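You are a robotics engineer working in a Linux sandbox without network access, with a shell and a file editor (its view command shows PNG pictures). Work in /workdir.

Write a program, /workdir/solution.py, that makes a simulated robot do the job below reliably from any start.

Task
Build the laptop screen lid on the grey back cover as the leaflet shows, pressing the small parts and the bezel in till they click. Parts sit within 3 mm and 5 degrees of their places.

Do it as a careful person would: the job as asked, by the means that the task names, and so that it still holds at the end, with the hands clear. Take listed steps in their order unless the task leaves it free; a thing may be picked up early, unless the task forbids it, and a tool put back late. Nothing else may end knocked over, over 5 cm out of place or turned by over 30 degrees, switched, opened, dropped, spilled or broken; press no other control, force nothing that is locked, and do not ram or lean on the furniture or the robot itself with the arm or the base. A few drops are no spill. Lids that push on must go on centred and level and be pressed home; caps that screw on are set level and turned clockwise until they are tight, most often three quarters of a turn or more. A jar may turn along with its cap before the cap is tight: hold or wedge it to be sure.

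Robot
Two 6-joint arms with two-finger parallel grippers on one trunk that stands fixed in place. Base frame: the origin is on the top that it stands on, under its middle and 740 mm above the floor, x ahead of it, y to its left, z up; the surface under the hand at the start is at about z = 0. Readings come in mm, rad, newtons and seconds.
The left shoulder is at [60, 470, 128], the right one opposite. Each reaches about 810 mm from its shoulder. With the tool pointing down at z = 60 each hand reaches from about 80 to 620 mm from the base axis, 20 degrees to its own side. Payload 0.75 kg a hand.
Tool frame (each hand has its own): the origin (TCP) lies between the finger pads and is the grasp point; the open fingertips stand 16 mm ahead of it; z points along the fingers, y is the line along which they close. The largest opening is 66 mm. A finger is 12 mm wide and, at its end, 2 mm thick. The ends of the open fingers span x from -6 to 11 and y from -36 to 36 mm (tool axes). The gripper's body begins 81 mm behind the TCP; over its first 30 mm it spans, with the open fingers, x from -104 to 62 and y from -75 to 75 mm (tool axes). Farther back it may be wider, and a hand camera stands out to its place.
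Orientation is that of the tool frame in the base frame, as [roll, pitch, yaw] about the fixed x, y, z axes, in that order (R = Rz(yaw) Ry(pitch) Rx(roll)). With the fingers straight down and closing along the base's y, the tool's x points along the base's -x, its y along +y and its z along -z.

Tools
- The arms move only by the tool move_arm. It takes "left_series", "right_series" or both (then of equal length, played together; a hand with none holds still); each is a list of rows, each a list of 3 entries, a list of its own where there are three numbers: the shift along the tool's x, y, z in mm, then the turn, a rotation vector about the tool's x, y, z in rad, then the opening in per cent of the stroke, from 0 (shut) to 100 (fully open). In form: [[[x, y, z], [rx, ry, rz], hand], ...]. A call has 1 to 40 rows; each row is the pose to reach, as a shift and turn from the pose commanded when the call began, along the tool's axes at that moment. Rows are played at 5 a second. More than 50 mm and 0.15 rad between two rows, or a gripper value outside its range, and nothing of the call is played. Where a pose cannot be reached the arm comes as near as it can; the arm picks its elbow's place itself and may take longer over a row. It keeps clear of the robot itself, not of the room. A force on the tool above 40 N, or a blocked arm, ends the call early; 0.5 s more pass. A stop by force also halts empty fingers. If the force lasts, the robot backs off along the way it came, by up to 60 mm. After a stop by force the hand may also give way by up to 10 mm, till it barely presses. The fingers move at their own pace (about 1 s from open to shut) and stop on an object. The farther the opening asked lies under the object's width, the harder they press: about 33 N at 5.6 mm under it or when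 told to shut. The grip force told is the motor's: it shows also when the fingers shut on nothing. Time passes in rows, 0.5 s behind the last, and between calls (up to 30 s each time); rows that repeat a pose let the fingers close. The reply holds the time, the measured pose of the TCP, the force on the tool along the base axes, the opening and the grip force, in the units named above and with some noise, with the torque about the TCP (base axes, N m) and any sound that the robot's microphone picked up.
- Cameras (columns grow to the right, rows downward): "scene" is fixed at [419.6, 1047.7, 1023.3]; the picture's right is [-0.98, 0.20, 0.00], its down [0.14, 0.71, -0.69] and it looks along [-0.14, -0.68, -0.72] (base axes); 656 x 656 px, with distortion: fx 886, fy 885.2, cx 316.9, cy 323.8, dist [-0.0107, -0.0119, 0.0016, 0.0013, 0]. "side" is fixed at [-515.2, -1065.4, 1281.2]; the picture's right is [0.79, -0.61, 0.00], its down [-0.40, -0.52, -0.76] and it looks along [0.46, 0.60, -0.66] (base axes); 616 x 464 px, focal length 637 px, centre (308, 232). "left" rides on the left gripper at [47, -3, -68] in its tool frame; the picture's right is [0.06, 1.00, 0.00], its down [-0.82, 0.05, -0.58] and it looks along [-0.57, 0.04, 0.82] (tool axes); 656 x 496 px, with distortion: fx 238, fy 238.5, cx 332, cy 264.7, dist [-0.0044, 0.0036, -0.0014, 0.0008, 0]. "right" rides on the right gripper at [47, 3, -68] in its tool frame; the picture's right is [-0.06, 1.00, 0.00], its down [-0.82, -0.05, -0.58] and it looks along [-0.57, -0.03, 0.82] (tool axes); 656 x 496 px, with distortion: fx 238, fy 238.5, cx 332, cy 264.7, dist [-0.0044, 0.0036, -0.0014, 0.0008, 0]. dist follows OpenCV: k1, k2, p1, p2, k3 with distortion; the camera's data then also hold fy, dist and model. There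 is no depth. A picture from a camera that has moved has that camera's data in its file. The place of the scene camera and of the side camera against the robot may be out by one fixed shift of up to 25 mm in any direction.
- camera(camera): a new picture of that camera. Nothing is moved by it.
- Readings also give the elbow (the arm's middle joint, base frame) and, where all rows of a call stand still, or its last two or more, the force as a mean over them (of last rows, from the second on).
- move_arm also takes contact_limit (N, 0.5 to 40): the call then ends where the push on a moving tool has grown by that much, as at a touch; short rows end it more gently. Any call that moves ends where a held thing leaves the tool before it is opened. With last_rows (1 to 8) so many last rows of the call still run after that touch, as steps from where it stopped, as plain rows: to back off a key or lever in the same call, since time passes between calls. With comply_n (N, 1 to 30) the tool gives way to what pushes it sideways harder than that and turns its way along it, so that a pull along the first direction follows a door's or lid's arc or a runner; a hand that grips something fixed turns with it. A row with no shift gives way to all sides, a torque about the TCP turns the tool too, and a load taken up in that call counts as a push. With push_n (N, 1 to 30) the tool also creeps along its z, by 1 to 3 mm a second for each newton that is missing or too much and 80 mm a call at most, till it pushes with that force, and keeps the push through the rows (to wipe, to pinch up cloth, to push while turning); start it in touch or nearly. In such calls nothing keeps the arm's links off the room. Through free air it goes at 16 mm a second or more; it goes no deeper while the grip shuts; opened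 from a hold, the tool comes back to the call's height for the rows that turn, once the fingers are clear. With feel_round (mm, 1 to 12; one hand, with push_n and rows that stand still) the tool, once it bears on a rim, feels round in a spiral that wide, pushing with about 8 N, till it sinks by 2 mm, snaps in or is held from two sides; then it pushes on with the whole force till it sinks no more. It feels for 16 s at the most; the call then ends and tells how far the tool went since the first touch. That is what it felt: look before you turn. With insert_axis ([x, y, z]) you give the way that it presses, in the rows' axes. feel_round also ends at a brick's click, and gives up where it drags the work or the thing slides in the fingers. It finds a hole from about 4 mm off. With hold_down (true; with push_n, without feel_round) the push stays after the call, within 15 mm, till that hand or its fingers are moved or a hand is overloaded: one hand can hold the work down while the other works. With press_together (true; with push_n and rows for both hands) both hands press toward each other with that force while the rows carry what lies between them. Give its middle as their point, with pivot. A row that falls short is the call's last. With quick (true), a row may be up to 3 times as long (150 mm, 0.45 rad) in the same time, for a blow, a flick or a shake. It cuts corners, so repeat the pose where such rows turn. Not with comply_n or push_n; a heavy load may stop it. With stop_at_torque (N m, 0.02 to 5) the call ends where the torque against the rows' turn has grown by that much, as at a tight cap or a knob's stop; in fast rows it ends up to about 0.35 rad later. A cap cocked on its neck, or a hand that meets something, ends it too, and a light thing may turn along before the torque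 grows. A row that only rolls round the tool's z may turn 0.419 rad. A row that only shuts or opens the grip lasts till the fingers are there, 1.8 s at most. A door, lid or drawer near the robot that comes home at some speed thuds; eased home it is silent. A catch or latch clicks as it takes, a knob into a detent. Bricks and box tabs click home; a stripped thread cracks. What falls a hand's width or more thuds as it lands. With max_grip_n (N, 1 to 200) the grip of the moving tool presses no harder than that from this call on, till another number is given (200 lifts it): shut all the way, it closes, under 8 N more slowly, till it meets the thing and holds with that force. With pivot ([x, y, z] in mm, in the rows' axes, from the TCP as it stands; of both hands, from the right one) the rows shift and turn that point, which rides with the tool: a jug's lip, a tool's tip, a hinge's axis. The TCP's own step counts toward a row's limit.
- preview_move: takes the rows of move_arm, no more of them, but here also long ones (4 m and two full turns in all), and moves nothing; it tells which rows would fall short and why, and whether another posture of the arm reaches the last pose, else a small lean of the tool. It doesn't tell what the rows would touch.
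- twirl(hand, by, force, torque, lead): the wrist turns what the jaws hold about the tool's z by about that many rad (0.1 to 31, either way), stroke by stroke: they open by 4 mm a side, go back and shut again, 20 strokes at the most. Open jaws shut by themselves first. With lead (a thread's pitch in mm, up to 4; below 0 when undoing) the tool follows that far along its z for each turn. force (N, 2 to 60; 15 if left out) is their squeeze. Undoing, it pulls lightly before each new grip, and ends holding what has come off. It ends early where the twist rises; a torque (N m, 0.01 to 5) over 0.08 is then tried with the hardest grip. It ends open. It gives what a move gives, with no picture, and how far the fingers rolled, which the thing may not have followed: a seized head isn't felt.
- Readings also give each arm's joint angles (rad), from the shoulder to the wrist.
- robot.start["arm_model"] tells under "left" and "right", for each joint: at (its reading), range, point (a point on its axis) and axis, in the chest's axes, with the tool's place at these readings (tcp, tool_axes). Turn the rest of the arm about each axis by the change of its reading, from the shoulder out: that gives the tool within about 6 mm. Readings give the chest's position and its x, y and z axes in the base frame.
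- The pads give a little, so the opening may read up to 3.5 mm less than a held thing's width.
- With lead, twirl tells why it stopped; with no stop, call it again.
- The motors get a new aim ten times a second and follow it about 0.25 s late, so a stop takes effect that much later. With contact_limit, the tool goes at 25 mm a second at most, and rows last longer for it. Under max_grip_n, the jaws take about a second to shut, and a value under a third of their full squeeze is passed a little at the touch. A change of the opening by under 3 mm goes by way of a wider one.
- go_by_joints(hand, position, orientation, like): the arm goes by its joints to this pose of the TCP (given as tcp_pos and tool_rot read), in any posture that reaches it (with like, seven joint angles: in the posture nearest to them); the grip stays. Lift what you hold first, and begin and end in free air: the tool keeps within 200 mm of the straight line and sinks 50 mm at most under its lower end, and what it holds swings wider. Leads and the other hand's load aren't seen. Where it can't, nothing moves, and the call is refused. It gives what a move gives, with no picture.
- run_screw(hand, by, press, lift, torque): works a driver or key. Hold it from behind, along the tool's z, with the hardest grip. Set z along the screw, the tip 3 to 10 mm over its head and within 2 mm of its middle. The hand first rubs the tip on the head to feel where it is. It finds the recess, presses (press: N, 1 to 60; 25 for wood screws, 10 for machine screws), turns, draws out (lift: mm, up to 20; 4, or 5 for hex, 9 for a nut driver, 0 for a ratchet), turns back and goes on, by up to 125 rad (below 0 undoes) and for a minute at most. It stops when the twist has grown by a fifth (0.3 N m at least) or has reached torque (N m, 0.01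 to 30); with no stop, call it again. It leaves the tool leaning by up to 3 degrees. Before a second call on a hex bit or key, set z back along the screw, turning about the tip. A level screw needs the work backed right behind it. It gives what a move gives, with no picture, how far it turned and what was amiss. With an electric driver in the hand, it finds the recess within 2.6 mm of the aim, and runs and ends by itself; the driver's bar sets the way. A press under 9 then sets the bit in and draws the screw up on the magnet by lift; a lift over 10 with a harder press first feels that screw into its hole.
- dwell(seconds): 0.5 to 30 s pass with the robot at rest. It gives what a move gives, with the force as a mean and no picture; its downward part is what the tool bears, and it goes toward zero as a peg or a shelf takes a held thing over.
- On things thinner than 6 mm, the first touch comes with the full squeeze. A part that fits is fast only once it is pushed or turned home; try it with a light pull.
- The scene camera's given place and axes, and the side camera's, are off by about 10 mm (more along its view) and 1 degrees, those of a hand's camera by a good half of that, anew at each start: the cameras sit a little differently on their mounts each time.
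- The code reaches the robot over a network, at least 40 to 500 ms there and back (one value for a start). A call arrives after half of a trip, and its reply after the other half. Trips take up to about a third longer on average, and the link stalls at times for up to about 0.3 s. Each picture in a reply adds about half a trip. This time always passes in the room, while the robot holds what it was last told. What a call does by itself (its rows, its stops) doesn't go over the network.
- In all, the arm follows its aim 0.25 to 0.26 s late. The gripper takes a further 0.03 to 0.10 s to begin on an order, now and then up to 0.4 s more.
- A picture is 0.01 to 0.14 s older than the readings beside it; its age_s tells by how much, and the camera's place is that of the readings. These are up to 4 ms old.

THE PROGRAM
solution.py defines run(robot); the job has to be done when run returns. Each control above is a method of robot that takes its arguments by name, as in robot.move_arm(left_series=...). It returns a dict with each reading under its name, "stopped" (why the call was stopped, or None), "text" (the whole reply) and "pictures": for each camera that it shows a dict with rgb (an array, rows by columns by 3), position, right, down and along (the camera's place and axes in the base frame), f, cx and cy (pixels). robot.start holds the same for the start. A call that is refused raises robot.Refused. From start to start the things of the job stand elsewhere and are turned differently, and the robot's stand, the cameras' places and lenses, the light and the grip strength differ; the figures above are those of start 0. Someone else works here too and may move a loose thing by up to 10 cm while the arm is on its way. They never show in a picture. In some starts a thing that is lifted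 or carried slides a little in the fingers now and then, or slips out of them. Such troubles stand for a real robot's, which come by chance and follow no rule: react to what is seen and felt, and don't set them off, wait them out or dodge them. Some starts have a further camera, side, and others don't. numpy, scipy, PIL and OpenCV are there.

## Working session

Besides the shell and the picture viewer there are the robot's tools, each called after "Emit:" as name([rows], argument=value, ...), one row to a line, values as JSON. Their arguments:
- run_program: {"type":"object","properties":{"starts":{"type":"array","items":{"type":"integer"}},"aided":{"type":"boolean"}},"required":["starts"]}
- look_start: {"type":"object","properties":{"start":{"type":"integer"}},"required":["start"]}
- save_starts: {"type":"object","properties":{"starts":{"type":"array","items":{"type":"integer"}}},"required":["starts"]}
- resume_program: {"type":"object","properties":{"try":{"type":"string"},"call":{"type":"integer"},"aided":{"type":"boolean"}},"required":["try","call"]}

Start 0 reads:
t: 0.0
left_tcp_pos: [310.4, 169.2, 252.4]
left_tool_rot: [3.126, -0.014, 3.136]
left_force: [0.5, 0.9, -0.6]
left_wrist_torque: [0.01, -0.02, -0.03]
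left_width: 66.0
left_grasp_force: 0.1
left_joint angles: [0.876, 0.129, 0.0, 1.326, 0.0, 1.707, 0.871]
left_elbow: [122.9, 395.0, 418.0]
right_tcp_pos: [331.6, -116.2, 209.2]
right_tool_rot: [-3.124, -0.016, -3.133]
right_force: [0.7, -1.2, -0.2]
right_wrist_torque: [0.0, -0.01, 0.03]
right_width: 66.0
right_grasp_force: 0.0
right_joint angles: [0.915, 0.321, 0.0, 1.199, 0.002, 1.646, 0.906]
right_elbow: [152.0, -349.8, 393.9]
chest position: [0.1, 0.0, 127.8]
chest axes: [[1.0, 0.0, 0.0], [0.0, 1.0, 0.0], [0.0, 0.0, 1.0]]
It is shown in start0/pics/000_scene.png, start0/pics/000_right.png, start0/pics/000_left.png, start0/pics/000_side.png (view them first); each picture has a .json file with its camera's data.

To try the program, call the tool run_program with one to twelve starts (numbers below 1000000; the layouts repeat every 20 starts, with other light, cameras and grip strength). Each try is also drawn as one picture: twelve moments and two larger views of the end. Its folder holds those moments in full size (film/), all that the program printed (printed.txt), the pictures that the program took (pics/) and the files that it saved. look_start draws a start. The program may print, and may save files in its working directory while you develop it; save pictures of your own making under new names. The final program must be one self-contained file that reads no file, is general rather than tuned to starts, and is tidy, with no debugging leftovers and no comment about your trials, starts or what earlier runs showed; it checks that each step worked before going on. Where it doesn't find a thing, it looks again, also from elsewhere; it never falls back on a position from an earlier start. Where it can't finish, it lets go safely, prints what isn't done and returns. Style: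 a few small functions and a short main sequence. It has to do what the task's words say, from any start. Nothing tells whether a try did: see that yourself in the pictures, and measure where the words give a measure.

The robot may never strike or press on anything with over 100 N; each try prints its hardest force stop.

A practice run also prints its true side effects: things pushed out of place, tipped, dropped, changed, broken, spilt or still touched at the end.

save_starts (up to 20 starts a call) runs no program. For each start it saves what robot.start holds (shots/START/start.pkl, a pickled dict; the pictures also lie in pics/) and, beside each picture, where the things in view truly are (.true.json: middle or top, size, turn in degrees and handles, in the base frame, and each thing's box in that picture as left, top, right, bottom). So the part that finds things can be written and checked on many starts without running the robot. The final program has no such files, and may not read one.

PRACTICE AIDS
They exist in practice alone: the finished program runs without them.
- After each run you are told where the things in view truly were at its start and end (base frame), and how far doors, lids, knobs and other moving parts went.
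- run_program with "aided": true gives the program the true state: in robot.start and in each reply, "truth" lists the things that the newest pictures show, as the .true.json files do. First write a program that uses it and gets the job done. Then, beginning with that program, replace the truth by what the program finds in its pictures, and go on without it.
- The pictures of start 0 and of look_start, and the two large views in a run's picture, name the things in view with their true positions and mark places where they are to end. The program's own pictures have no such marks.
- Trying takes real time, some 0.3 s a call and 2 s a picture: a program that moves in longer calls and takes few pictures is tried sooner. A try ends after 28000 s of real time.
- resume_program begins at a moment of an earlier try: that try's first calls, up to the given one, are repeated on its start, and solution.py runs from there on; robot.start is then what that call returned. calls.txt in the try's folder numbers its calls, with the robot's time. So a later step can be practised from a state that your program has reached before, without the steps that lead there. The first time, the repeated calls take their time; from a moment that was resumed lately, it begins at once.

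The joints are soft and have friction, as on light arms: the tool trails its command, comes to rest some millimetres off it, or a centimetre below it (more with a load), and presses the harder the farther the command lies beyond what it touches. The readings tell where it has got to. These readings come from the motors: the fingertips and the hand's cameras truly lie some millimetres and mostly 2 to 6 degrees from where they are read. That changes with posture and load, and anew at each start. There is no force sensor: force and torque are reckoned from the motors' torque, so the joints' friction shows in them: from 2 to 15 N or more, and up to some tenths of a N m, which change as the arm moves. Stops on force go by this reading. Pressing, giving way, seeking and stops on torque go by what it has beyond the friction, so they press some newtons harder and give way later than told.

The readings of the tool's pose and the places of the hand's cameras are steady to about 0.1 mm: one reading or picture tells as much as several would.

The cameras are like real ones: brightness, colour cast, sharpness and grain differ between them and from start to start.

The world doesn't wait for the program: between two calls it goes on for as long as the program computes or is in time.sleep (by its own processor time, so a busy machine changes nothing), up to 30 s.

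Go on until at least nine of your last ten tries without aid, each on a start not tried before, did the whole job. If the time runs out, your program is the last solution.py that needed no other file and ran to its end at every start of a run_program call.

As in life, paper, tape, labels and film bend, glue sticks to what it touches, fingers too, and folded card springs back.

```bash
cd /workdir; ls -laR . | head -50; cat start0/pics/*.json; nproc; free -g; python3 -c "import cv2, scipy, numpy; print(cv2.__version__, scipy.__version__, numpy.__version__)"
```

```text
.:
total 16
drwxr-xr-x  4 agent agent 4096 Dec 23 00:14 .
drwxr-xr-x 22 root  root  4096 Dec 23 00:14 ..
drwxr-xr-x  2 agent agent 4096 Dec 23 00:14 pics
drwxr-xr-x  3 agent agent 4096 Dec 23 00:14 start0

./pics:
total 8
drwxr-xr-x 2 agent agent 4096 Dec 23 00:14 .
drwxr-xr-x 4 agent agent 4096 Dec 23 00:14 ..

./start0:
total 12
drwxr-xr-x 3 agent agent 4096 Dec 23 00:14 .
drwxr-xr-x 4 agent agent 4096 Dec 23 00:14 ..
drwxr-xr-x 2 agent agent 4096 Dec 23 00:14 pics

./start0/pics:
total 1744
drwxr-xr-x 2 agent agent   4096 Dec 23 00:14 .
drwxr-xr-x 3 agent agent   4096 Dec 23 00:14 ..
-rw-r--r-- 1 agent agent    274 Jan  1  1970 000_left.json
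-rw-r--r-- 1 agent agent 395720 Jan  1  1970 000_left.png
-rw-r--r-- 1 agent agent    276 Jan  1  1970 000_right.json
-rw-r--r-- 1 agent agent 433190 Jan  1  1970 000_right.png
-rw-r--r-- 1 agent agent    273 Jan  1  1970 000_scene.json
-rw-r--r-- 1 agent agent 504956 Jan  1  1970 000_scene.png
-rw-r--r-- 1 agent agent    198 Jan  1  1970 000_side.json
-rw-r--r-- 1 agent agent 419849 Jan  1  1970 000_side.png
{"position": [264.7, 165.8, 321.8], "right": [-0.0548, 0.9984, 0.0176], "down": [0.8246, 0.0353, 0.5646], "along": [0.5629, 0.0455, -0.8252], "f": 238.0, "cx": 332.0, "cy": 264.7, "fy": 238.5, "dist": [-0.0044, 0.0036, -0.0014, 0.0008, 0], "model": "radial", "age_s": 0.053}{"position": [285.8, -113.0, 278.4], "right": [0.0511, 0.9985, -0.018], "down": [0.8257, -0.0321, 0.5631], "along": [0.5617, -0.0436, -0.8261], "f": 238.0, "cx": 332.0, "cy": 264.7, "fy": 238.5, "dist": [-0.0044, 0.0036, -0.0014, 0.0008, 0], "model": "radial", "age_s": 0.055}{"position": [419.6, 1047.7, 1023.3], "right": [-0.9804, 0.1971, 0.0], "down": [0.1427, 0.7096, -0.69], "along": [-0.136, -0.6764, -0.7239], "f": 886.0, "cx": 316.9, "cy": 323.8, "fy": 885.2, "dist": [-0.0107, -0.0119, 0.0016, 0.0013, 0], "model": "radial", "age_s": 0.077}{"position": [-515.2, -1065.4, 1281.2], "right": [0.7939, -0.608, 0.0], "down": [-0.3983, -0.5201, -0.7555], "along": [0.4594, 0.5998, -0.6551], "f": 637.4, "cx": 308.0, "cy": 232.0, "age_s": 0.107}2
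               total        used        free      shared  buff/cache   available
Mem:               3           0           3           0           0           3
Swap:              0           0           0
4.12.0 1.16.1 2.3.5
```

View /workdir/start0/pics/000_scene.png

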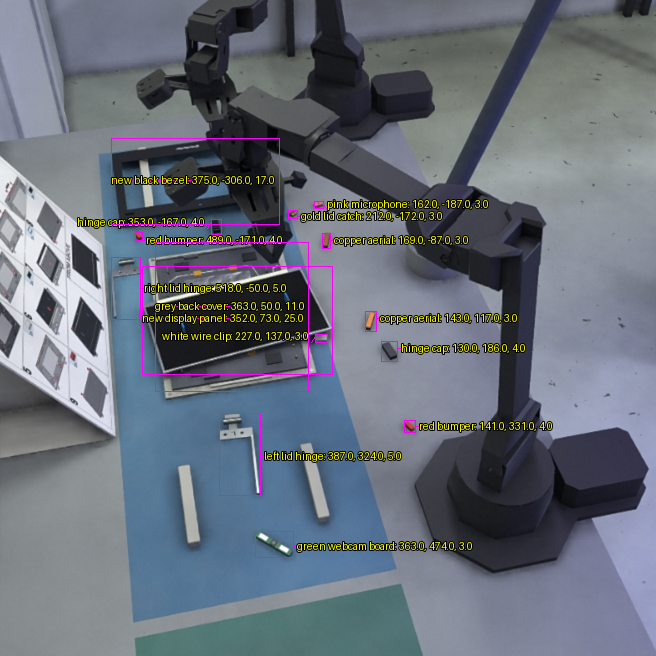

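View /workdir/start0/pics/000_right.png

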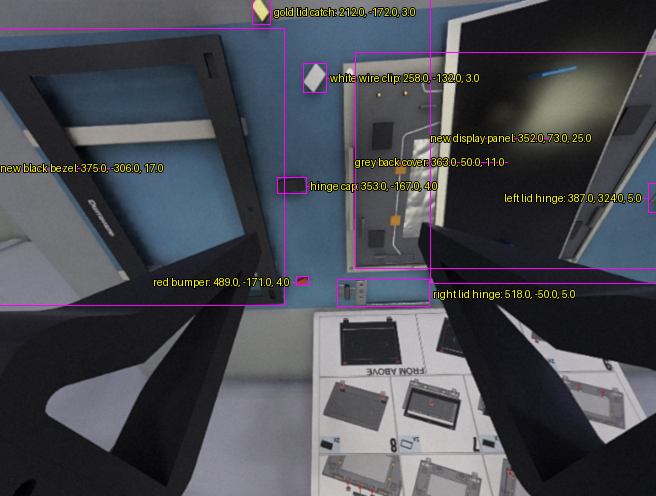

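View /workdir/start0/pics/000_left.png

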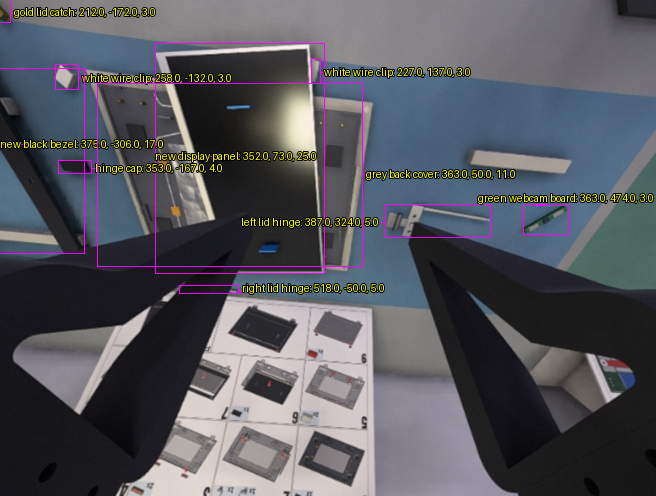

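View /workdir/start0/pics/000_side.png

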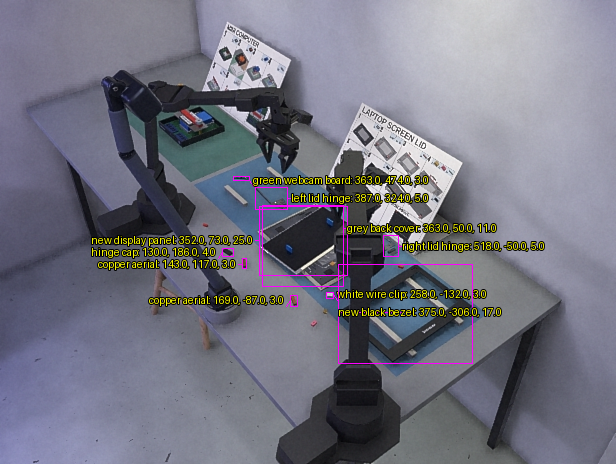

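Emit:
save_starts(starts=[0,1,2,3,4,5,6,7,8,9,10,11,12,13,14,15,16,17,18,19])

```text
shots/0: start.pkl, pics/000_scene.true.json, pics/000_right.true.json, pics/000_left.true.json, pics/000_side.true.json
shots/1: start.pkl, pics/000_scene.true.json, pics/000_right.true.json, pics/000_left.true.json, pics/000_side.true.json
shots/2: start.pkl, pics/000_scene.true.json, pics/000_right.true.json, pics/000_left.true.json, pics/000_side.true.json
shots/3: start.pkl, pics/000_scene.true.json, pics/000_right.true.json, pics/000_left.true.json, pics/000_side.true.json
shots/4: start.pkl, pics/000_scene.true.json, pics/000_right.true.json, pics/000_left.true.json, pics/000_side.true.json
shots/5: start.pkl, pics/000_scene.true.json, pics/000_right.true.json, pics/000_left.true.json, pics/000_side.true.json
shots/6: start.pkl, pics/000_scene.true.json, pics/000_right.true.json, pics/000_left.true.json, pics/000_side.true.json
shots/7: start.pkl, pics/000_scene.true.json, pics/000_right.true.json, pics/000_left.true.json, pics/000_side.true.json
shots/8: start.pkl, pics/000_scene.true.json, pics/000_right.true.json, pics/000_left.true.json, pics/000_side.true.json
shots/9: start.pkl, pics/000_scene.true.json, pics/000_right.true.json, pics/000_left.true.json, pics/000_side.true.json
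shots/10: start.pkl, pics/000_scene.true.json, pics/000_right.true.json, pics/000_left.true.json, pics/000_side.true.json
shots/11: start.pkl, pics/000_scene.true.json, pics/000_right.true.json, pics/000_left.true.json, pics/000_side.true.json
shots/12: start.pkl, pics/000_scene.true.json, pics/000_right.true.json, pics/000_left.true.json, pics/000_side.true.json
shots/13: start.pkl, pics/000_scene.true.json, pics/000_right.true.json, pics/000_left.true.json, pics/000_side.true.json
shots/14: start.pkl, pics/000_scene.true.json, pics/000_right.true.json, pics/000_left.true.json, pics/000_side.true.json
shots/15: start.pkl, pics/000_scene.true.json, pics/000_right.true.json, pics/000_left.true.json, pics/000_side.true.json
shots/16: start.pkl, pics/000_scene.true.json, pics/000_right.true.json, pics/000_left.true.json, pics/000_side.true.json
shots/17: start.pkl, pics/000_scene.true.json, pics/000_right.true.json, pics/000_left.true.json, pics/000_side.true.json
shots/18: start.pkl, pics/000_scene.true.json, pics/000_right.true.json, pics/000_left.true.json, pics/000_side.true.json
shots/19: start.pkl, pics/000_scene.true.json, pics/000_right.true.json, pics/000_left.true.json, pics/000_side.true.json
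```

Emit:
look_start(start=1)

```text
t: 0.0
left_tcp_pos: [340.7, 91.5, 209.4]
left_tool_rot: [3.124, -0.012, 3.137]
left_force: [-1.0, 0.3, -0.3]
left_wrist_torque: [-0.04, 0.0, 0.01]
left_width: 66.0
left_grasp_force: 0.1
left_joint angles: [0.932, 0.422, 0.0, 1.042, 0.0, 1.698, 0.927]
left_elbow: [165.1, 328.0, 376.9]
right_tcp_pos: [343.5, -237.8, 237.4]
right_tool_rot: [-3.129, -0.014, -3.138]
right_force: [0.4, -0.7, 0.0]
right_wrist_torque: [0.0, 0.02, 0.01]
right_width: 66.0
right_grasp_force: 0.0
right_joint angles: [0.686, 0.037, 0.0, 1.497, 0.0, 1.628, 0.682]
right_elbow: [115.0, -424.8, 426.0]
chest position: [0.0, 0.0, 128.1]
chest axes: [[1.0, 0.0004, 0.0], [-0.0004, 1.0, 0.0], [0.0, 0.0, 1.0]]
pictures: runs/002_start1/pics/000_scene.png, runs/002_start1/pics/000_right.png, runs/002_start1/pics/000_left.png, runs/002_start1/pics/000_side.png
```

```bash
cd /workdir; ls -la shots/0 shots/0/pics; cat shots/0/pics/000_scene.true.json; echo; python3 -c "
import pickle
d=pickle.load(open('shots/0/start.pkl','rb'))
for k,v in d.items():
    if k=='pictures':
        for c,p in v.items(): print(c,{a:(b if a!='rgb' else b.shape) for a,b in p.items()})
    else: print(k,v)
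"
```

```text
shots/0:
total 4024
drwxr-xr-x  3 agent agent    4096 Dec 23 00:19 .
drwxr-xr-x 22 agent agent    4096 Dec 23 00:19 ..
drwxr-xr-x  2 agent agent    4096 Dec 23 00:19 pics
-rw-r--r--  1 agent agent 4106053 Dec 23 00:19 start.pkl

shots/0/pics:
total 1768
drwxr-xr-x 2 agent agent   4096 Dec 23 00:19 .
drwxr-xr-x 3 agent agent   4096 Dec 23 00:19 ..
-rw-r--r-- 1 agent agent    274 Jan  1  1970 000_left.json
-rw-r--r-- 1 agent agent 391799 Jan  1  1970 000_left.png
-rw-r--r-- 1 agent agent   2494 Jan  1  1970 000_left.true.json
-rw-r--r-- 1 agent agent    276 Jan  1  1970 000_right.json
-rw-r--r-- 1 agent agent 439369 Jan  1  1970 000_right.png
-rw-r--r-- 1 agent agent   2474 Jan  1  1970 000_right.true.json
-rw-r--r-- 1 agent agent    273 Jan  1  1970 000_scene.json
-rw-r--r-- 1 agent agent 502108 Jan  1  1970 000_scene.png
-rw-r--r-- 1 agent agent   2655 Jan  1  1970 000_scene.true.json
-rw-r--r-- 1 agent agent    198 Jan  1  1970 000_side.json
-rw-r--r-- 1 agent agent 428630 Jan  1  1970 000_side.png
-rw-r--r-- 1 agent agent   2510 Jan  1  1970 000_side.true.json
{"time_s": 0.0, "things": [{"name": "new display panel", "centre": [352.0, 73.0, 25.0], "size": [268.0, 158.0, 22.0], "yaw": 7.0, "tilt": 2, "foot_top_z": [11.0, 38.0], "box": [142, 266, 332, 374]}, {"name": "left lid hinge", "centre": [387.0, 324.0, 5.0], "size": [48.0, 141.0, 9.0], "yaw": -4.0, "tilt": 0, "foot_top_z": [0.0, 9.0], "box": [219, 413, 260, 495]}, {"name": "hinge cap", "centre": [130.0, 186.0, 4.0], "size": [30.0, 13.0, 8.0], "yaw": -77.0, "tilt": 0, "foot_top_z": [0.0, 8.0], "box": [381, 341, 397, 361]}, {"name": "copper aerial", "centre": [143.0, 117.0, 3.0], "size": [36.0, 9.0, 6.0], "yaw": 63.0, "tilt": 0, "foot_top_z": [0.0, 6.0], "box": [365, 311, 376, 331]}, {"name": "white wire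 clip", "centre": [258.0, -132.0, 3.0], "size": [18.0, 12.0, 7.0], "yaw": -44.0, "tilt": 0, "foot_top_z": [0.0, 7.0]}, {"name": "right lid hinge", "centre": [518.0, -50.0, 5.0], "size": [48.0, 141.0, 9.0], "yaw": 0.0, "tilt": 0, "foot_top_z": [0.0, 9.0], "box": [111, 257, 140, 319]}, {"name": "hinge cap", "centre": [353.0, -167.0, 4.0], "size": [30.0, 13.0, 8.0], "yaw": -88.0, "tilt": 0, "foot_top_z": [0.0, 8.0], "box": [211, 219, 221, 234]}, {"name": "copper aerial", "centre": [169.0, -87.0, 3.0], "size": [36.0, 9.0, 6.0], "yaw": -110.0, "tilt": 0, "foot_top_z": [0.0, 6.0], "box": [322, 233, 330, 248]}, {"name": "white wire clip", "centre": [227.0, 137.0, 3.0], "size": [18.0, 12.0, 7.0], "yaw": 168.0, "tilt": 0, "foot_top_z": [0.0, 7.0], "box": [315, 334, 327, 342]}, {"name": "green webcam board", "centre": [363.0, 474.0, 3.0], "size": [54.0, 9.0, 6.0], "yaw": 136.0, "tilt": 0, "foot_top_z": [0.0, 6.0], "box": [255, 531, 293, 557]}, {"name": "pink microphone", "centre": [162.0, -187.0, 3.0], "size": [16.0, 9.0, 6.0], "yaw": -168.0, "tilt": 0, "foot_top_z": [0.0, 6.0], "box": [314, 201, 323, 208]}, {"name": "gold lid catch", "centre": [212.0, -172.0, 3.0], "size": [12.0, 9.0, 6.0], "yaw": 37.0, "tilt": 0, "foot_top_z": [0.0, 6.0], "box": [288, 210, 297, 218]}, {"name": "new black bezel", "centre": [375.0, -306.0, 17.0], "size": [290.0, 205.0, 9.0], "yaw": 1.0, "tilt": 0, "foot_top_z": [12.0, 21.0], "box": [111, 138, 279, 224]}, {"name": "red bumper", "centre": [141.0, 331.0, 4.0], "size": [16.0, 7.0, 8.0], "yaw": -64.0, "tilt": 0, "foot_top_z": [0.0, 8.0], "box": [404, 420, 415, 432]}, {"name": "red bumper", "centre": [489.0, -171.0, 4.0], "size": [16.0, 7.0, 8.0], "yaw": -65.0, "tilt": 0, "foot_top_z": [0.0, 8.0], "box": [135, 232, 142, 240]}, {"name": "grey back cover",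 "centre": [363.0, 50.0, 11.0], "size": [290.0, 205.0, 10.0], "yaw": -90.0, "tilt": 0, "foot_top_z": [6.0, 16.0], "box": [155, 242, 308, 391]}]}
stopped None
text t: 0.0
left_tcp_pos: [310.4, 169.2, 252.4]
left_tool_rot: [3.126, -0.014, 3.136]
left_force: [0.5, 0.9, -0.6]
left_wrist_torque: [0.01, -0.02, -0.03]
left_width: 66.0
left_grasp_force: 0.1
left_joint angles: [0.876, 0.129, 0.0, 1.326, 0.0, 1.707, 0.871]
left_elbow: [122.9, 395.0, 418.0]
right_tcp_pos: [331.6, -116.2, 209.2]
right_tool_rot: [-3.124, -0.016, -3.133]
right_force: [0.7, -1.2, -0.2]
right_wrist_torque: [0.0, -0.01, 0.03]
right_width: 66.0
right_grasp_force: 0.0
right_joint angles: [0.915, 0.321, 0.0, 1.199, 0.002, 1.646, 0.906]
right_elbow: [152.0, -349.8, 393.9]
chest position: [0.1, 0.0, 127.8]
chest axes: [[1.0, 0.0, 0.0], [0.0, 1.0, 0.0], [0.0, 0.0, 1.0]]
t 0.0
left_tcp_pos [310.4, 169.2, 252.4]
left_tool_rot [3.126, -0.014, 3.136]
left_force [0.5, 0.9, -0.6]
left_wrist_torque [0.01, -0.02, -0.03]
left_width 66.0
left_grasp_force 0.1
left_joint angles [0.876, 0.129, 0.0, 1.326, 0.0, 1.707, 0.871]
left_elbow [122.9, 395.0, 418.0]
right_tcp_pos [331.6, -116.2, 209.2]
right_tool_rot [-3.124, -0.016, -3.133]
right_force [0.7, -1.2, -0.2]
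right_wrist_torque [0.0, -0.01, 0.03]
right_width 66.0
right_grasp_force 0.0
right_joint angles [0.915, 0.321, 0.0, 1.199, 0.002, 1.646, 0.906]
right_elbow [152.0, -349.8, 393.9]
chest position [0.1, 0.0, 127.8]
chest axes [[1.0, 0.0, 0.0], [0.0, 1.0, 0.0], [0.0, 0.0, 1.0]]
scene {'position': array([ 419.6, 1047.7, 1023.3]), 'right': array([-0.9804,  0.1971,  0.    ]), 'down': array([ 0.1427,  0.7096, -0.69  ]), 'along': array([-0.136 , -0.6764, -0.7239]), 'f': 886.0, 'cx': 316.9, 'cy': 323.8, 'fy': 885.2, 'dist': array([-0.0107, -0.0119,  0.0016,  0.0013,  0.    ]), 'model': 'radial', 'age_s': 0.077, 'rgb': (656, 656, 3)}
right {'position': array([ 285.8, -113. ,  278.4]), 'right': array([ 0.0511,  0.9985, -0.018 ]), 'down': array([ 0.8257, -0.0321,  0.5631]), 'along': array([ 0.5617, -0.0436, -0.8261]), 'f': 238.0, 'cx': 332.0, 'cy': 264.7, 'fy': 238.5, 'dist': array([-0.0044,  0.0036, -0.0014,  0.0008,  0.    ]), 'model': 'radial', 'age_s': 0.055, 'rgb': (496, 656, 3)}
left {'position': array([264.7, 165.8, 321.8]), 'right': array([-0.0548,  0.9984,  0.0176]), 'down': array([0.8246, 0.0353, 0.5646]), 'along': array([ 0.5629,  0.0455, -0.8252]), 'f': 238.0, 'cx': 332.0, 'cy': 264.7, 'fy': 238.5, 'dist': array([-0.0044,  0.0036, -0.0014,  0.0008,  0.    ]), 'model': 'radial', 'age_s': 0.053, 'rgb': (496, 656, 3)}
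side {'position': array([ -515.2, -1065.4,  1281.2]), 'right': array([ 0.7939, -0.608 ,  0.    ]), 'down': array([-0.3983, -0.5201, -0.7555]), 'along': array([ 0.4594,  0.5998, -0.6551]), 'f': 637.4, 'cx': 308.0, 'cy': 232.0, 'age_s': 0.107, 'rgb': (464, 616, 3)}
arm_model {'left': {'at': [0.87668, 0.12968, 0.0, 1.32697, 0.00052, 1.70658, 0.87109], 'range': [[-3.05433, 3.05433], [-1.81514, 1.22173], [0.0, 0.0], [0.03491, 3.10669], [-3.05433, 3.05433], [-1.8326, 2.19911], [-3.05433, 3.05433]], 'point': [[60.0, 470.0, -48.0], [60.0, 470.0, 0.0], [60.0, 470.0, 0.0], [122.6, 394.8, 289.8], [249.7, 242.1, 312.6], [313.3, 165.7, 324.0], [311.8, 167.4, 219.3]], 'axis': [[0.0, 0.0, -1.0], [0.7686, 0.6397, 0.0], [0.0, 0.0, 0.0], [0.7686, 0.6397, 0.0], [-0.6356, 0.7636, -0.1139], [0.7686, 0.6397, -0.0004], [0.0142, -0.0163, 0.9998]], 'slides': [False, False, False, False, False, False, False], 'tcp': [310.5, 169.0, 124.3], 'tool_axes': [[-0.9999, 0.0048, 0.0135], [0.005, 0.9999, 0.0163], [-0.0134, 0.0163, -0.9998]]}, 'right': {'at': [0.91543, 0.32184, 0.0, 1.19834, 0.00175, 1.64497, 0.90617], 'range': [[-3.05433, 3.05433], [-1.81514, 1.22173], [0.0, 0.0], [0.03491, 3.10669], [-3.05433, 3.05433], [-1.8326, 2.19911], [-3.05433, 3.05433]], 'point': [[60.0, -470.0, -48.0], [60.0, -470.0, 0.0], [60.0, -470.0, 0.0], [152.3, -350.0, 265.8], [274.0, -191.6, 275.9], [334.9, -112.4, 281.0], [333.2, -114.3, 176.2]], 'axis': [[0.0, 0.0, 1.0], [-0.7928, 0.6095, 0.0], [0.0, 0.0, 0.0], [-0.7928, 0.6095, 0.0], [0.6087, 0.7918, 0.0506], [-0.7929, 0.6094, 0.0018], [-0.0158, -0.0176, -0.9997]], 'slides': [False, False, False, False, False, False, False], 'tcp': [331.8, -116.0, 81.3], 'tool_axes': [[-0.9999, -0.0083, 0.0151], [-0.0086, 0.9998, -0.0175], [-0.015, -0.0176, -0.9997]]}}
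```

View /workdir/runs/002_start1/pics/000_scene.png

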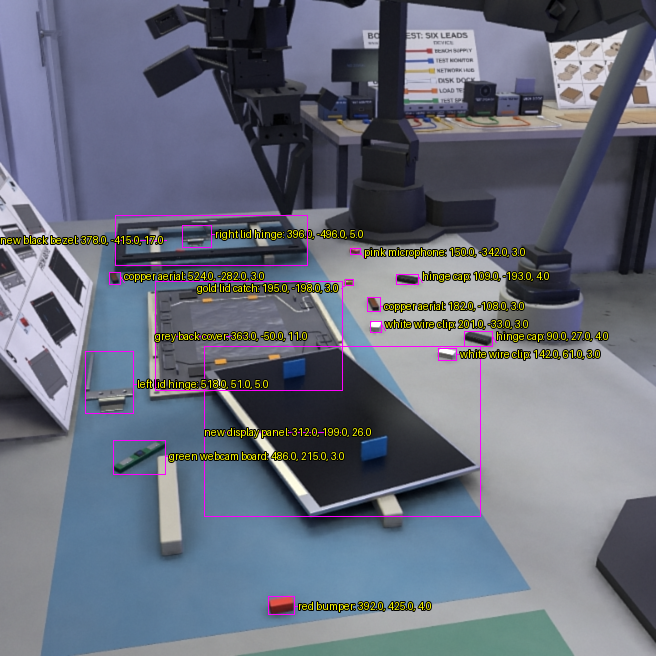

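```bash
cd /workdir; mkdir -p dev view; cat > dev/survey.py <<'E'
import json,glob,pickle,numpy as np,cv2
for s in range(20):
    th={}
    for f in glob.glob(f'shots/{s}/pics/*.true.json'):
        for t in json.load(open(f))['things']:
            th[(t['name'],tuple(t['centre']))]=t
    d=pickle.load(open(f'shots/{s}/start.pkl','rb'))
    print('---',s,len(th),{c:(p['position'].tolist(),p['f'],p['rgb'].shape[:2]) for c,p in d['pictures'].items()})
    print('; '.join(f"{k[0].split()[-2][:3]}{k[0].split()[-1][:5]} {[int(v) for v in t['centre']]} {int(t['yaw'])}" + (f" t{t['tilt']}" if t['tilt'] else '') for k,t in sorted(th.items())))
E
python3 dev/survey.py
```

```text
--- 0 16 {'scene': ([419.6, 1047.7, 1023.3], 886.0, (656, 656)), 'right': ([285.8, -113.0, 278.4], 238.0, (496, 656)), 'left': ([264.7, 165.8, 321.8], 238.0, (496, 656)), 'side': ([-515.2, -1065.4, 1281.2], 637.4, (464, 616))}
copaeria [143, 117, 3] 63; copaeria [169, -87, 3] -110; lidcatch [212, -172, 3] 37; webboard [363, 474, 3] 136; baccover [363, 50, 11] -90; hincap [130, 186, 4] -77; hincap [353, -167, 4] -88; lidhinge [387, 324, 5] -4; blabezel [375, -306, 17] 1; dispanel [352, 73, 25] 7 t2; pinmicro [162, -187, 3] -168; redbumpe [141, 331, 4] -64; redbumpe [489, -171, 4] -65; lidhinge [518, -50, 5] 0; wirclip [227, 137, 3] 168; wirclip [258, -132, 3] -44
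--- 1 16 {'scene': ([461.1, 857.3, 385.4], 796.3, (656, 656)), 'right': ([298.2, -233.8, 306.5], 238.0, (496, 656)), 'left': ([293.7, 87.7, 278.6], 238.0, (496, 656)), 'side': ([-77.3, -577.3, 973.9], 588.5, (464, 616))}
copaeria [182, -108, 3] -94; copaeria [524, -282, 3] -80; lidcatch [195, -198, 3] -16; webboard [486, 215, 3] 42; baccover [363, -50, 11] -90; hincap [90, 27, 4] -48; hincap [109, -193, 4] 139; lidhinge [518, 51, 5] -180; blabezel [378, -415, 17] 0; dispanel [312, 199, 26] 104; pinmicro [150, -342, 3] 122; redbumpe [392, 425, 4] 2; redbumpe [424, -386, 4] 148; lidhinge [396, -496, 5] -178; wirclip [142, 61, 3] -39; wirclip [201, -33, 3] 65
--- 2 16 {'scene': ([-436.0, 567.9, 714.3], 870.4, (656, 656)), 'right': ([300.4, -231.0, 316.8], 238.0, (496, 656)), 'left': ([294.4, 85.7, 278.5], 238.0, (496, 656)), 'side': ([210.0, -905.6, 711.3], 505.8, (464, 616))}
copaeria [327, -278, 3] 7; copaeria [373, 145, 3] -170; lidcatch [233, -242, 3] 40; webboard [83, -13, 3] 32; baccover [363, -50, 11] -90; hincap [197, -195, 4] 159; hincap [398, -287, 4] 15; lidhinge [517, 90, 5] 180; blabezel [376, -417, 17] 1; dispanel [264, 301, 23] 108 t6; pinmicro [61, -120, 3] -20; redbumpe [222, -95, 4] 87; redbumpe [393, -445, 4] -54; lidhinge [518, -150, 5] 0; wirclip [116, -206, 3] 63; wirclip [146, 67, 3] -79
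--- 3 16 {'scene': ([127.3, -185.1, 1118.8], 660.6, (656, 656)), 'right': ([268.2, -273.4, 405.0], 238.0, (496, 656)), 'left': ([293.4, 86.5, 279.1], 238.0, (496, 656)), 'side': ([115.0, 387.7, 944.2], 519.7, (464, 616))}
copaeria [288, 143, 3] 151; copaeria [385, -459, 3] -127; lidcatch [188, -285, 3] 40; baccover [363, -100, 11] -90; hincap [188, -98, 4] -7; hincap [456, 103, 4] 6; lidhinge [518, 0, 5] -180; blabezel [378, -465, 17] 0; dispanel [152, 114, 15] -85 t2; pinmicro [284, -307, 3] 148; redbumpe [149, -168, 4] 156; redbumpe [375, 114, 4] -65; lidhinge [518, -200, 5] 0; lidleafl [649, -100, 133] -90; wirclip [332, 112, 3] 129; wirclip [516, -307, 3] -41
--- 4 16 {'scene': ([-613.8, 1122.4, 991.1], 886.0, (656, 656)), 'right': ([237.6, -36.0, 277.6], 238.0, (496, 656)), 'left': ([232.6, 214.2, 382.5], 238.0, (496, 656)), 'side': ([1.7, -880.1, 624.3], 584.6, (464, 616))}
copaeria [238, -237, 3] 16; copaeria [390, 225, 3] -54; lidcatch [361, -345, 3] 25; webboard [89, 198, 3] -107; baccover [313, 0, 11] -90; hincap [103, 58, 4] -81; hincap [164, -45, 4] 70; lidhinge [468, 101, 5] -180; blabezel [328, -365, 17] 0; dispanel [290, 145, 25] -21 t6; pinmicro [156, -237, 3] -96; redbumpe [320, -247, 4] 121; redbumpe [487, 235, 4] 23; lidhinge [468, -100, 5] 0; wirclip [109, -111, 3] 18; wirclip [462, -329, 3] -81
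--- 5 16 {'scene': ([542.2, -933.9, 361.5], 778.4, (656, 656)), 'right': ([289.2, -100.2, 316.7], 238.0, (496, 656)), 'left': ([279.2, 132.3, 279.7], 238.0, (496, 656)), 'side': ([-112.5, -1004.7, 975.5], 637.4, (464, 616))}
copaeria [182, -270, 3] 77; copaeria [192, 222, 3] -72; lidcatch [460, -194, 3] 77; webboard [263, 179, 3] -43; baccover [313, -50, 11] -90; hincap [134, 17, 4] 146; hincap [233, -249, 4] 41; lidhinge [468, 51, 5] -180; blabezel [328, -415, 17] 0; dispanel [360, 388, 22] 171 t6; pinmicro [335, -365, 3] -87; redbumpe [86, -17, 4] -33; redbumpe [419, -274, 4] 73; lidhinge [523, -368, 5] -97; wirclip [170, -171, 3] 33; wirclip [351, -264, 3] 142
--- 6 16 {'scene': ([-192.7, 1156.9, 1275.9], 886.0, (656, 656)), 'right': ([278.7, -134.3, 323.5], 238.0, (496, 656)), 'left': ([283.1, 124.0, 279.3], 238.0, (496, 656)), 'side': ([-383.0, -667.4, 1086.0], 637.4, (464, 616))}
copaeria [344, -362, 3] 83; copaeria [518, -8, 3] -10; lidcatch [437, -219, 3] 103; webboard [514, 247, 3] -148; baccover [363, 0, 11] -90; hincap [193, 109, 4] 47; hincap [247, -212, 4] -117; lidhinge [518, 100, 5] -180; blabezel [378, -365, 17] 0; dispanel [297, 242, 25] 61 t4; pinmicro [403, -325, 3] -92; redbumpe [126, -17, 4] -151; redbumpe [374, -239, 4] -170; lidhinge [518, -100, 5] 0; wirclip [159, 57, 3] -57; wirclip [171, -49, 3] 1
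--- 7 16 {'scene': ([571.4, 364.2, 870.8], 620.5, (656, 656)), 'right': ([295.6, -238.1, 314.3], 238.0, (496, 656)), 'left': ([240.3, 22.7, 325.1], 238.0, (496, 656)), 'side': ([-73.1, 332.3, 871.9], 613.2, (464, 616))}
copaeria [340, -255, 3] -74; copaeria [382, 161, 3] 157; lidcatch [407, -279, 3] -148; webboard [239, 148, 3] -14; baccover [363, -50, 11] -90; hincap [251, -279, 4] -150; hincap [432, 149, 4] 154; lidhinge [518, 51, 5] -180; blabezel [378, -415, 17] 0; dispanel [319, -16, 25] -19 t2; pinmicro [334, -471, 3] 24; redbumpe [390, -400, 4] -38; lidhinge [518, -150, 5] 0; lidleafl [649, -50, 133] -90; wirclip [332, -356, 3] 18; wirclip [544, 233, 3] 124
--- 8 16 {'scene': ([336.7, -965.6, 413.3], 785.9, (656, 656)), 'right': ([280.6, -125.2, 279.0], 238.0, (496, 656)), 'left': ([327.8, 181.7, 279.3], 238.0, (496, 656)), 'side': ([-153.7, 738.3, 794.0], 618.4, (464, 616))}
copaeria [119, -175, 3] 160; copaeria [176, 267, 3] 13; lidcatch [424, -201, 3] 154; webboard [212, 47, 3] 95; baccover [363, 0, 11] -90; hincap [345, -335, 4] -149; hincap [428, 211, 4] -112; lidhinge [518, 100, 5] -180; blabezel [377, -382, 14] -2 t2; dispanel [403, 396, 20] -85 t6; pinmicro [396, -256, 3] 174; redbumpe [276, 211, 4] -148; redbumpe [305, -187, 4] 164; lidhinge [518, -100, 5] 0; wirclip [147, 35, 3] -123; wirclip [341, -246, 3] -93
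--- 9 16 {'scene': ([-136.8, -468.2, 935.9], 561.6, (656, 656)), 'right': ([302.9, -36.1, 277.2], 238.0, (496, 656)), 'left': ([366.2, 293.7, 278.7], 238.0, (496, 656)), 'side': ([-440.3, -806.0, 1532.7], 637.4, (464, 616))}
copaeria [491, 257, 3] -73; copaeria [518, -322, 3] 67; lidcatch [423, -192, 3] -79; webboard [192, 136, 3] 17; baccover [363, 0, 11] -90; hincap [188, -125, 4] -58; hincap [204, 31, 4] 168; lidhinge [518, 100, 5] -180; blabezel [342, -389, 14] 1 t2; dispanel [235, 320, 21] -5 t4; pinmicro [155, -169, 3] 89; redbumpe [200, -56, 4] 165; lidhinge [281, -189, 5] -90; lidleafl [649, 0, 133] -90; wirclip [408, 277, 3] 135; wirclip [515, -236, 3] 88
--- 10 16 {'scene': ([-311.1, 478.7, 763.0], 817.7, (656, 656)), 'right': ([237.3, -27.4, 277.3], 238.0, (496, 656)), 'left': ([267.1, 274.5, 371.1], 238.0, (496, 656)), 'side': ([-237.2, -1252.0, 1233.6], 637.4, (464, 616))}
copaeria [156, 181, 3] 165; copaeria [416, -272, 3] 137; lidcatch [206, -129, 3] -169; webboard [188, 282, 3] 178; baccover [363, 50, 11] -90; hincap [146, 7, 4] -10; hincap [169, 69, 4] 61; lidhinge [518, 151, 5] -180; blabezel [378, -315, 17] 0; dispanel [321, 162, 26] 127 t1; pinmicro [296, -145, 3] -104; redbumpe [83, 91, 4] -104; redbumpe [180, -98, 4] -66; lidhinge [518, -50, 5] 0; wirclip [211, 88, 3] -135; wirclip [528, 368, 3] 163
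--- 11 16 {'scene': ([-329.2, 524.7, 734.5], 868.1, (656, 656)), 'right': ([288.6, -107.1, 318.9], 238.0, (496, 656)), 'left': ([233.7, 215.1, 389.4], 238.0, (496, 656)), 'side': ([489.3, 643.8, 729.7], 637.4, (464, 616))}
copaeria [315, 337, 3] -50; copaeria [441, -215, 3] -119; lidcatch [117, -213, 3] -79; webboard [80, 182, 3] -20; baccover [313, 50, 11] -90; hincap [93, 39, 4] -150; hincap [303, -155, 4] -122; lidhinge [468, 150, 5] -180; blabezel [328, -315, 17] 0; dispanel [330, 192, 26] -43 t6; pinmicro [412, -158, 3] 12; redbumpe [147, -50, 4] 107; redbumpe [202, -194, 4] 80; lidhinge [468, -50, 5] 0; lidleafl [601, 33, 133] -90; wirclip [264, -179, 3] -46
--- 12 16 {'scene': ([338.9, -908.6, 452.1], 810.0, (656, 656)), 'right': ([293.2, -82.4, 278.2], 238.0, (496, 656)), 'left': ([256.5, 179.7, 363.5], 238.0, (496, 656)), 'side': ([-99.9, -747.8, 1190.5], 637.4, (464, 616))}
copaeria [147, -87, 3] -112; copaeria [295, 210, 3] 111; lidcatch [315, -231, 3] 161; webboard [533, 273, 3] -100; baccover [363, 0, 11] -90; hincap [393, 225, 4] -178; hincap [404, -288, 4] 80; lidhinge [141, 69, 5] -152; blabezel [378, -365, 17] 0; dispanel [321, 421, 24] 140 t5; pinmicro [355, -296, 3] -18; redbumpe [245, 178, 4] -149; redbumpe [346, -219, 4] 40; lidhinge [518, -100, 5] 0; wirclip [193, -69, 3] -25; wirclip [389, 327, 3] -139
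--- 13 16 {'scene': ([434.2, -983.8, 327.5], 822.9, (656, 656)), 'right': ([241.1, -202.3, 363.0], 238.0, (496, 656)), 'left': ([302.1, 46.6, 278.3], 238.0, (496, 656)), 'side': ([-713.9, -1085.2, 1072.5], 637.4, (464, 616))}
copaeria [323, 175, 3] 149; copaeria [522, -313, 3] 117; lidcatch [338, -440, 3] -89; webboard [423, 182, 3] -176; baccover [313, -50, 11] -90; hincap [278, -263, 4] -62; hincap [490, 319, 4] 136; lidhinge [468, 51, 5] -180; blabezel [328, -423, 17] 0; dispanel [326, -20, 25] 43 t2; pinmicro [137, -145, 3] -177; redbumpe [83, 22, 4] 94; redbumpe [435, -279, 4] 168; lidhinge [468, -150, 5] 0; wirclip [366, 244, 3] -83; wirclip [418, -237, 3] -156
--- 14 16 {'scene': ([-100.3, 658.9, 1195.5], 886.0, (656, 656)), 'right': ([255.4, -179.6, 321.7], 238.0, (496, 656)), 'left': ([299.5, 65.5, 278.2], 238.0, (496, 656)), 'side': ([-206.8, -561.3, 928.1], 543.9, (464, 616))}
copaeria [181, -221, 3] -104; copaeria [417, 309, 3] 74; lidcatch [380, -317, 3] -86; webboard [141, 48, 3] 59; baccover [363, -100, 11] -90; hincap [183, 148, 4] -40; hincap [184, -109, 4] -81; lidhinge [518, 1, 5] -180; blabezel [378, -465, 17] 0; dispanel [364, -11, 27] 46; pinmicro [213, -269, 3] 35; redbumpe [364, 237, 4] 117; redbumpe [553, -371, 4] -143; lidhinge [518, -200, 5] 0; wirclip [210, 44, 3] -75; wirclip [449, -312, 3] -107
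--- 15 16 {'scene': ([532.6, 983.5, 926.8], 859.0, (656, 656)), 'right': ([314.1, -207.3, 279.9], 238.0, (496, 656)), 'left': ([287.9, 110.9, 279.0], 238.0, (496, 656)), 'side': ([6.1, -146.5, 1133.0], 539.3, (464, 616))}
copaeria [417, 152, 3] 85; copaeria [489, -466, 3] 63; lidcatch [109, -214, 3] 101; webboard [122, 167, 3] -104; baccover [363, -100, 11] -90; hincap [133, -115, 4] 161; hincap [278, 122, 4] -90; lidhinge [518, 1, 5] -180; blabezel [378, -478, 14] -1 t1; dispanel [247, 241, 23] -125 t3; pinmicro [373, -541, 3] -68; redbumpe [343, -420, 4] -59; lidhinge [581, -386, 5] 87; lidleafl [649, -100, 133] -90; wirclip [385, -291, 3] 12; wirclip [483, 100, 3] 42
--- 16 15 {'scene': ([500.8, -978.9, 950.0], 886.0, (656, 656)), 'right': ([274.9, -136.1, 279.2], 238.0, (496, 656)), 'left': ([258.6, 176.9, 309.6], 238.0, (496, 656)), 'side': ([-232.5, -789.4, 1085.0], 637.4, (464, 616))}
copaeria [50, -158, 3] -153; copaeria [466, 170, 3] 179; lidcatch [312, -158, 3] -71; webboard [453, 254, 3] -157; baccover [313, 50, 11] -90; hincap [66, 145, 4] 160; hincap [327, -247, 4] 137; lidhinge [333, 388, 5] 35; blabezel [328, -315, 17] 0; dispanel [178, 244, 22] -129 t4; pinmicro [355, -197, 3] -79; redbumpe [52, 46, 4] -165; lidhinge [468, -50, 5] 0; lidleafl [599, 50, 133] -90; wirclip [384, -159, 3] 84
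--- 17 16 {'scene': ([-129.5, 696.9, 1225.3], 886.0, (656, 656)), 'right': ([250.4, -190.5, 356.6], 238.0, (496, 656)), 'left': ([282.2, 125.5, 279.7], 238.0, (496, 656)), 'side': ([535.0, 1073.1, 891.4], 637.4, (464, 616))}
copaeria [118, -16, 3] 132; copaeria [302, -158, 3] -10; lidcatch [166, 11, 3] -148; webboard [361, 321, 3] -82; baccover [313, 50, 11] -90; hincap [277, 472, 4] -49; lidhinge [468, 151, 5] -180; blabezel [328, -315, 17] 0; dispanel [321, 230, 26] -156 t1; pinmicro [81, -72, 3] 148; redbumpe [137, 107, 4] 35; redbumpe [163, -32, 4] 3; lidhinge [544, -263, 5] -102; lidleafl [599, 50, 133] -90; wirclip [132, 37, 3] 114; wirclip [459, -114, 3] -145
--- 18 16 {'scene': ([598.6, -721.3, 736.9], 654.0, (656, 656)), 'right': ([263.7, -163.4, 348.7], 238.0, (496, 656)), 'left': ([298.3, 68.2, 278.8], 238.0, (496, 656)), 'side': ([-389.3, 811.3, 1433.6], 637.4, (464, 616))}
copaeria [104, -15, 3] -134; copaeria [347, -191, 3] 122; lidcatch [500, -330, 3] 25; webboard [428, 234, 3] 169; baccover [363, 0, 11] -90; hincap [249, -235, 4] -14; hincap [303, 224, 4] 166; lidhinge [518, 101, 5] -180; blabezel [378, -365, 17] 0; dispanel [355, 74, 26] 15 t3; pinmicro [226, -67, 3] -33; redbumpe [174, 173, 4] 42; redbumpe [197, -131, 4] 90; lidhinge [455, -225, 5] -85; wirclip [107, 34, 3] -28; wirclip [391, -347, 3] 17
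--- 19 16 {'scene': ([-70.1, 402.5, 863.8], 645.4, (656, 656)), 'right': ([268.7, -152.1, 279.2], 238.0, (496, 656)), 'left': ([294.4, 84.3, 278.5], 238.0, (496, 656)), 'side': ([-220.8, -886.8, 1496.0], 637.4, (464, 616))}
copaeria [209, 36, 3] -15; copaeria [279, -176, 3] -169; lidcatch [329, -258, 3] -147; webboard [310, 298, 3] -129; baccover [363, 50, 11] -90; hincap [146, 89, 4] -69; hincap [343, -358, 4] -109; lidhinge [518, 151, 5] -180; blabezel [378, -315, 17] 0; dispanel [242, 154, 23] -45 t5; pinmicro [233, -217, 3] 18; redbumpe [192, 288, 4] -174; redbumpe [572, -211, 4] -46; lidhinge [517, -58, 5] 1; wirclip [206, -108, 3] -171; wirclip [402, -168, 3] -89
```

```bash
cd /workdir; python3 -c "
import cv2,numpy as np
for k in range(0,2):
    ims=[cv2.resize(cv2.imread(f'shots/{s}/pics/000_scene.png'),(500,500)) for s in range(2+k*9,11+k*9)]
    cv2.imwrite(f'view/sc{k}.png',np.vstack([np.hstack(ims[i*3:i*3+3]) for i in range(3)]))
"
```

```text
(no output)
```

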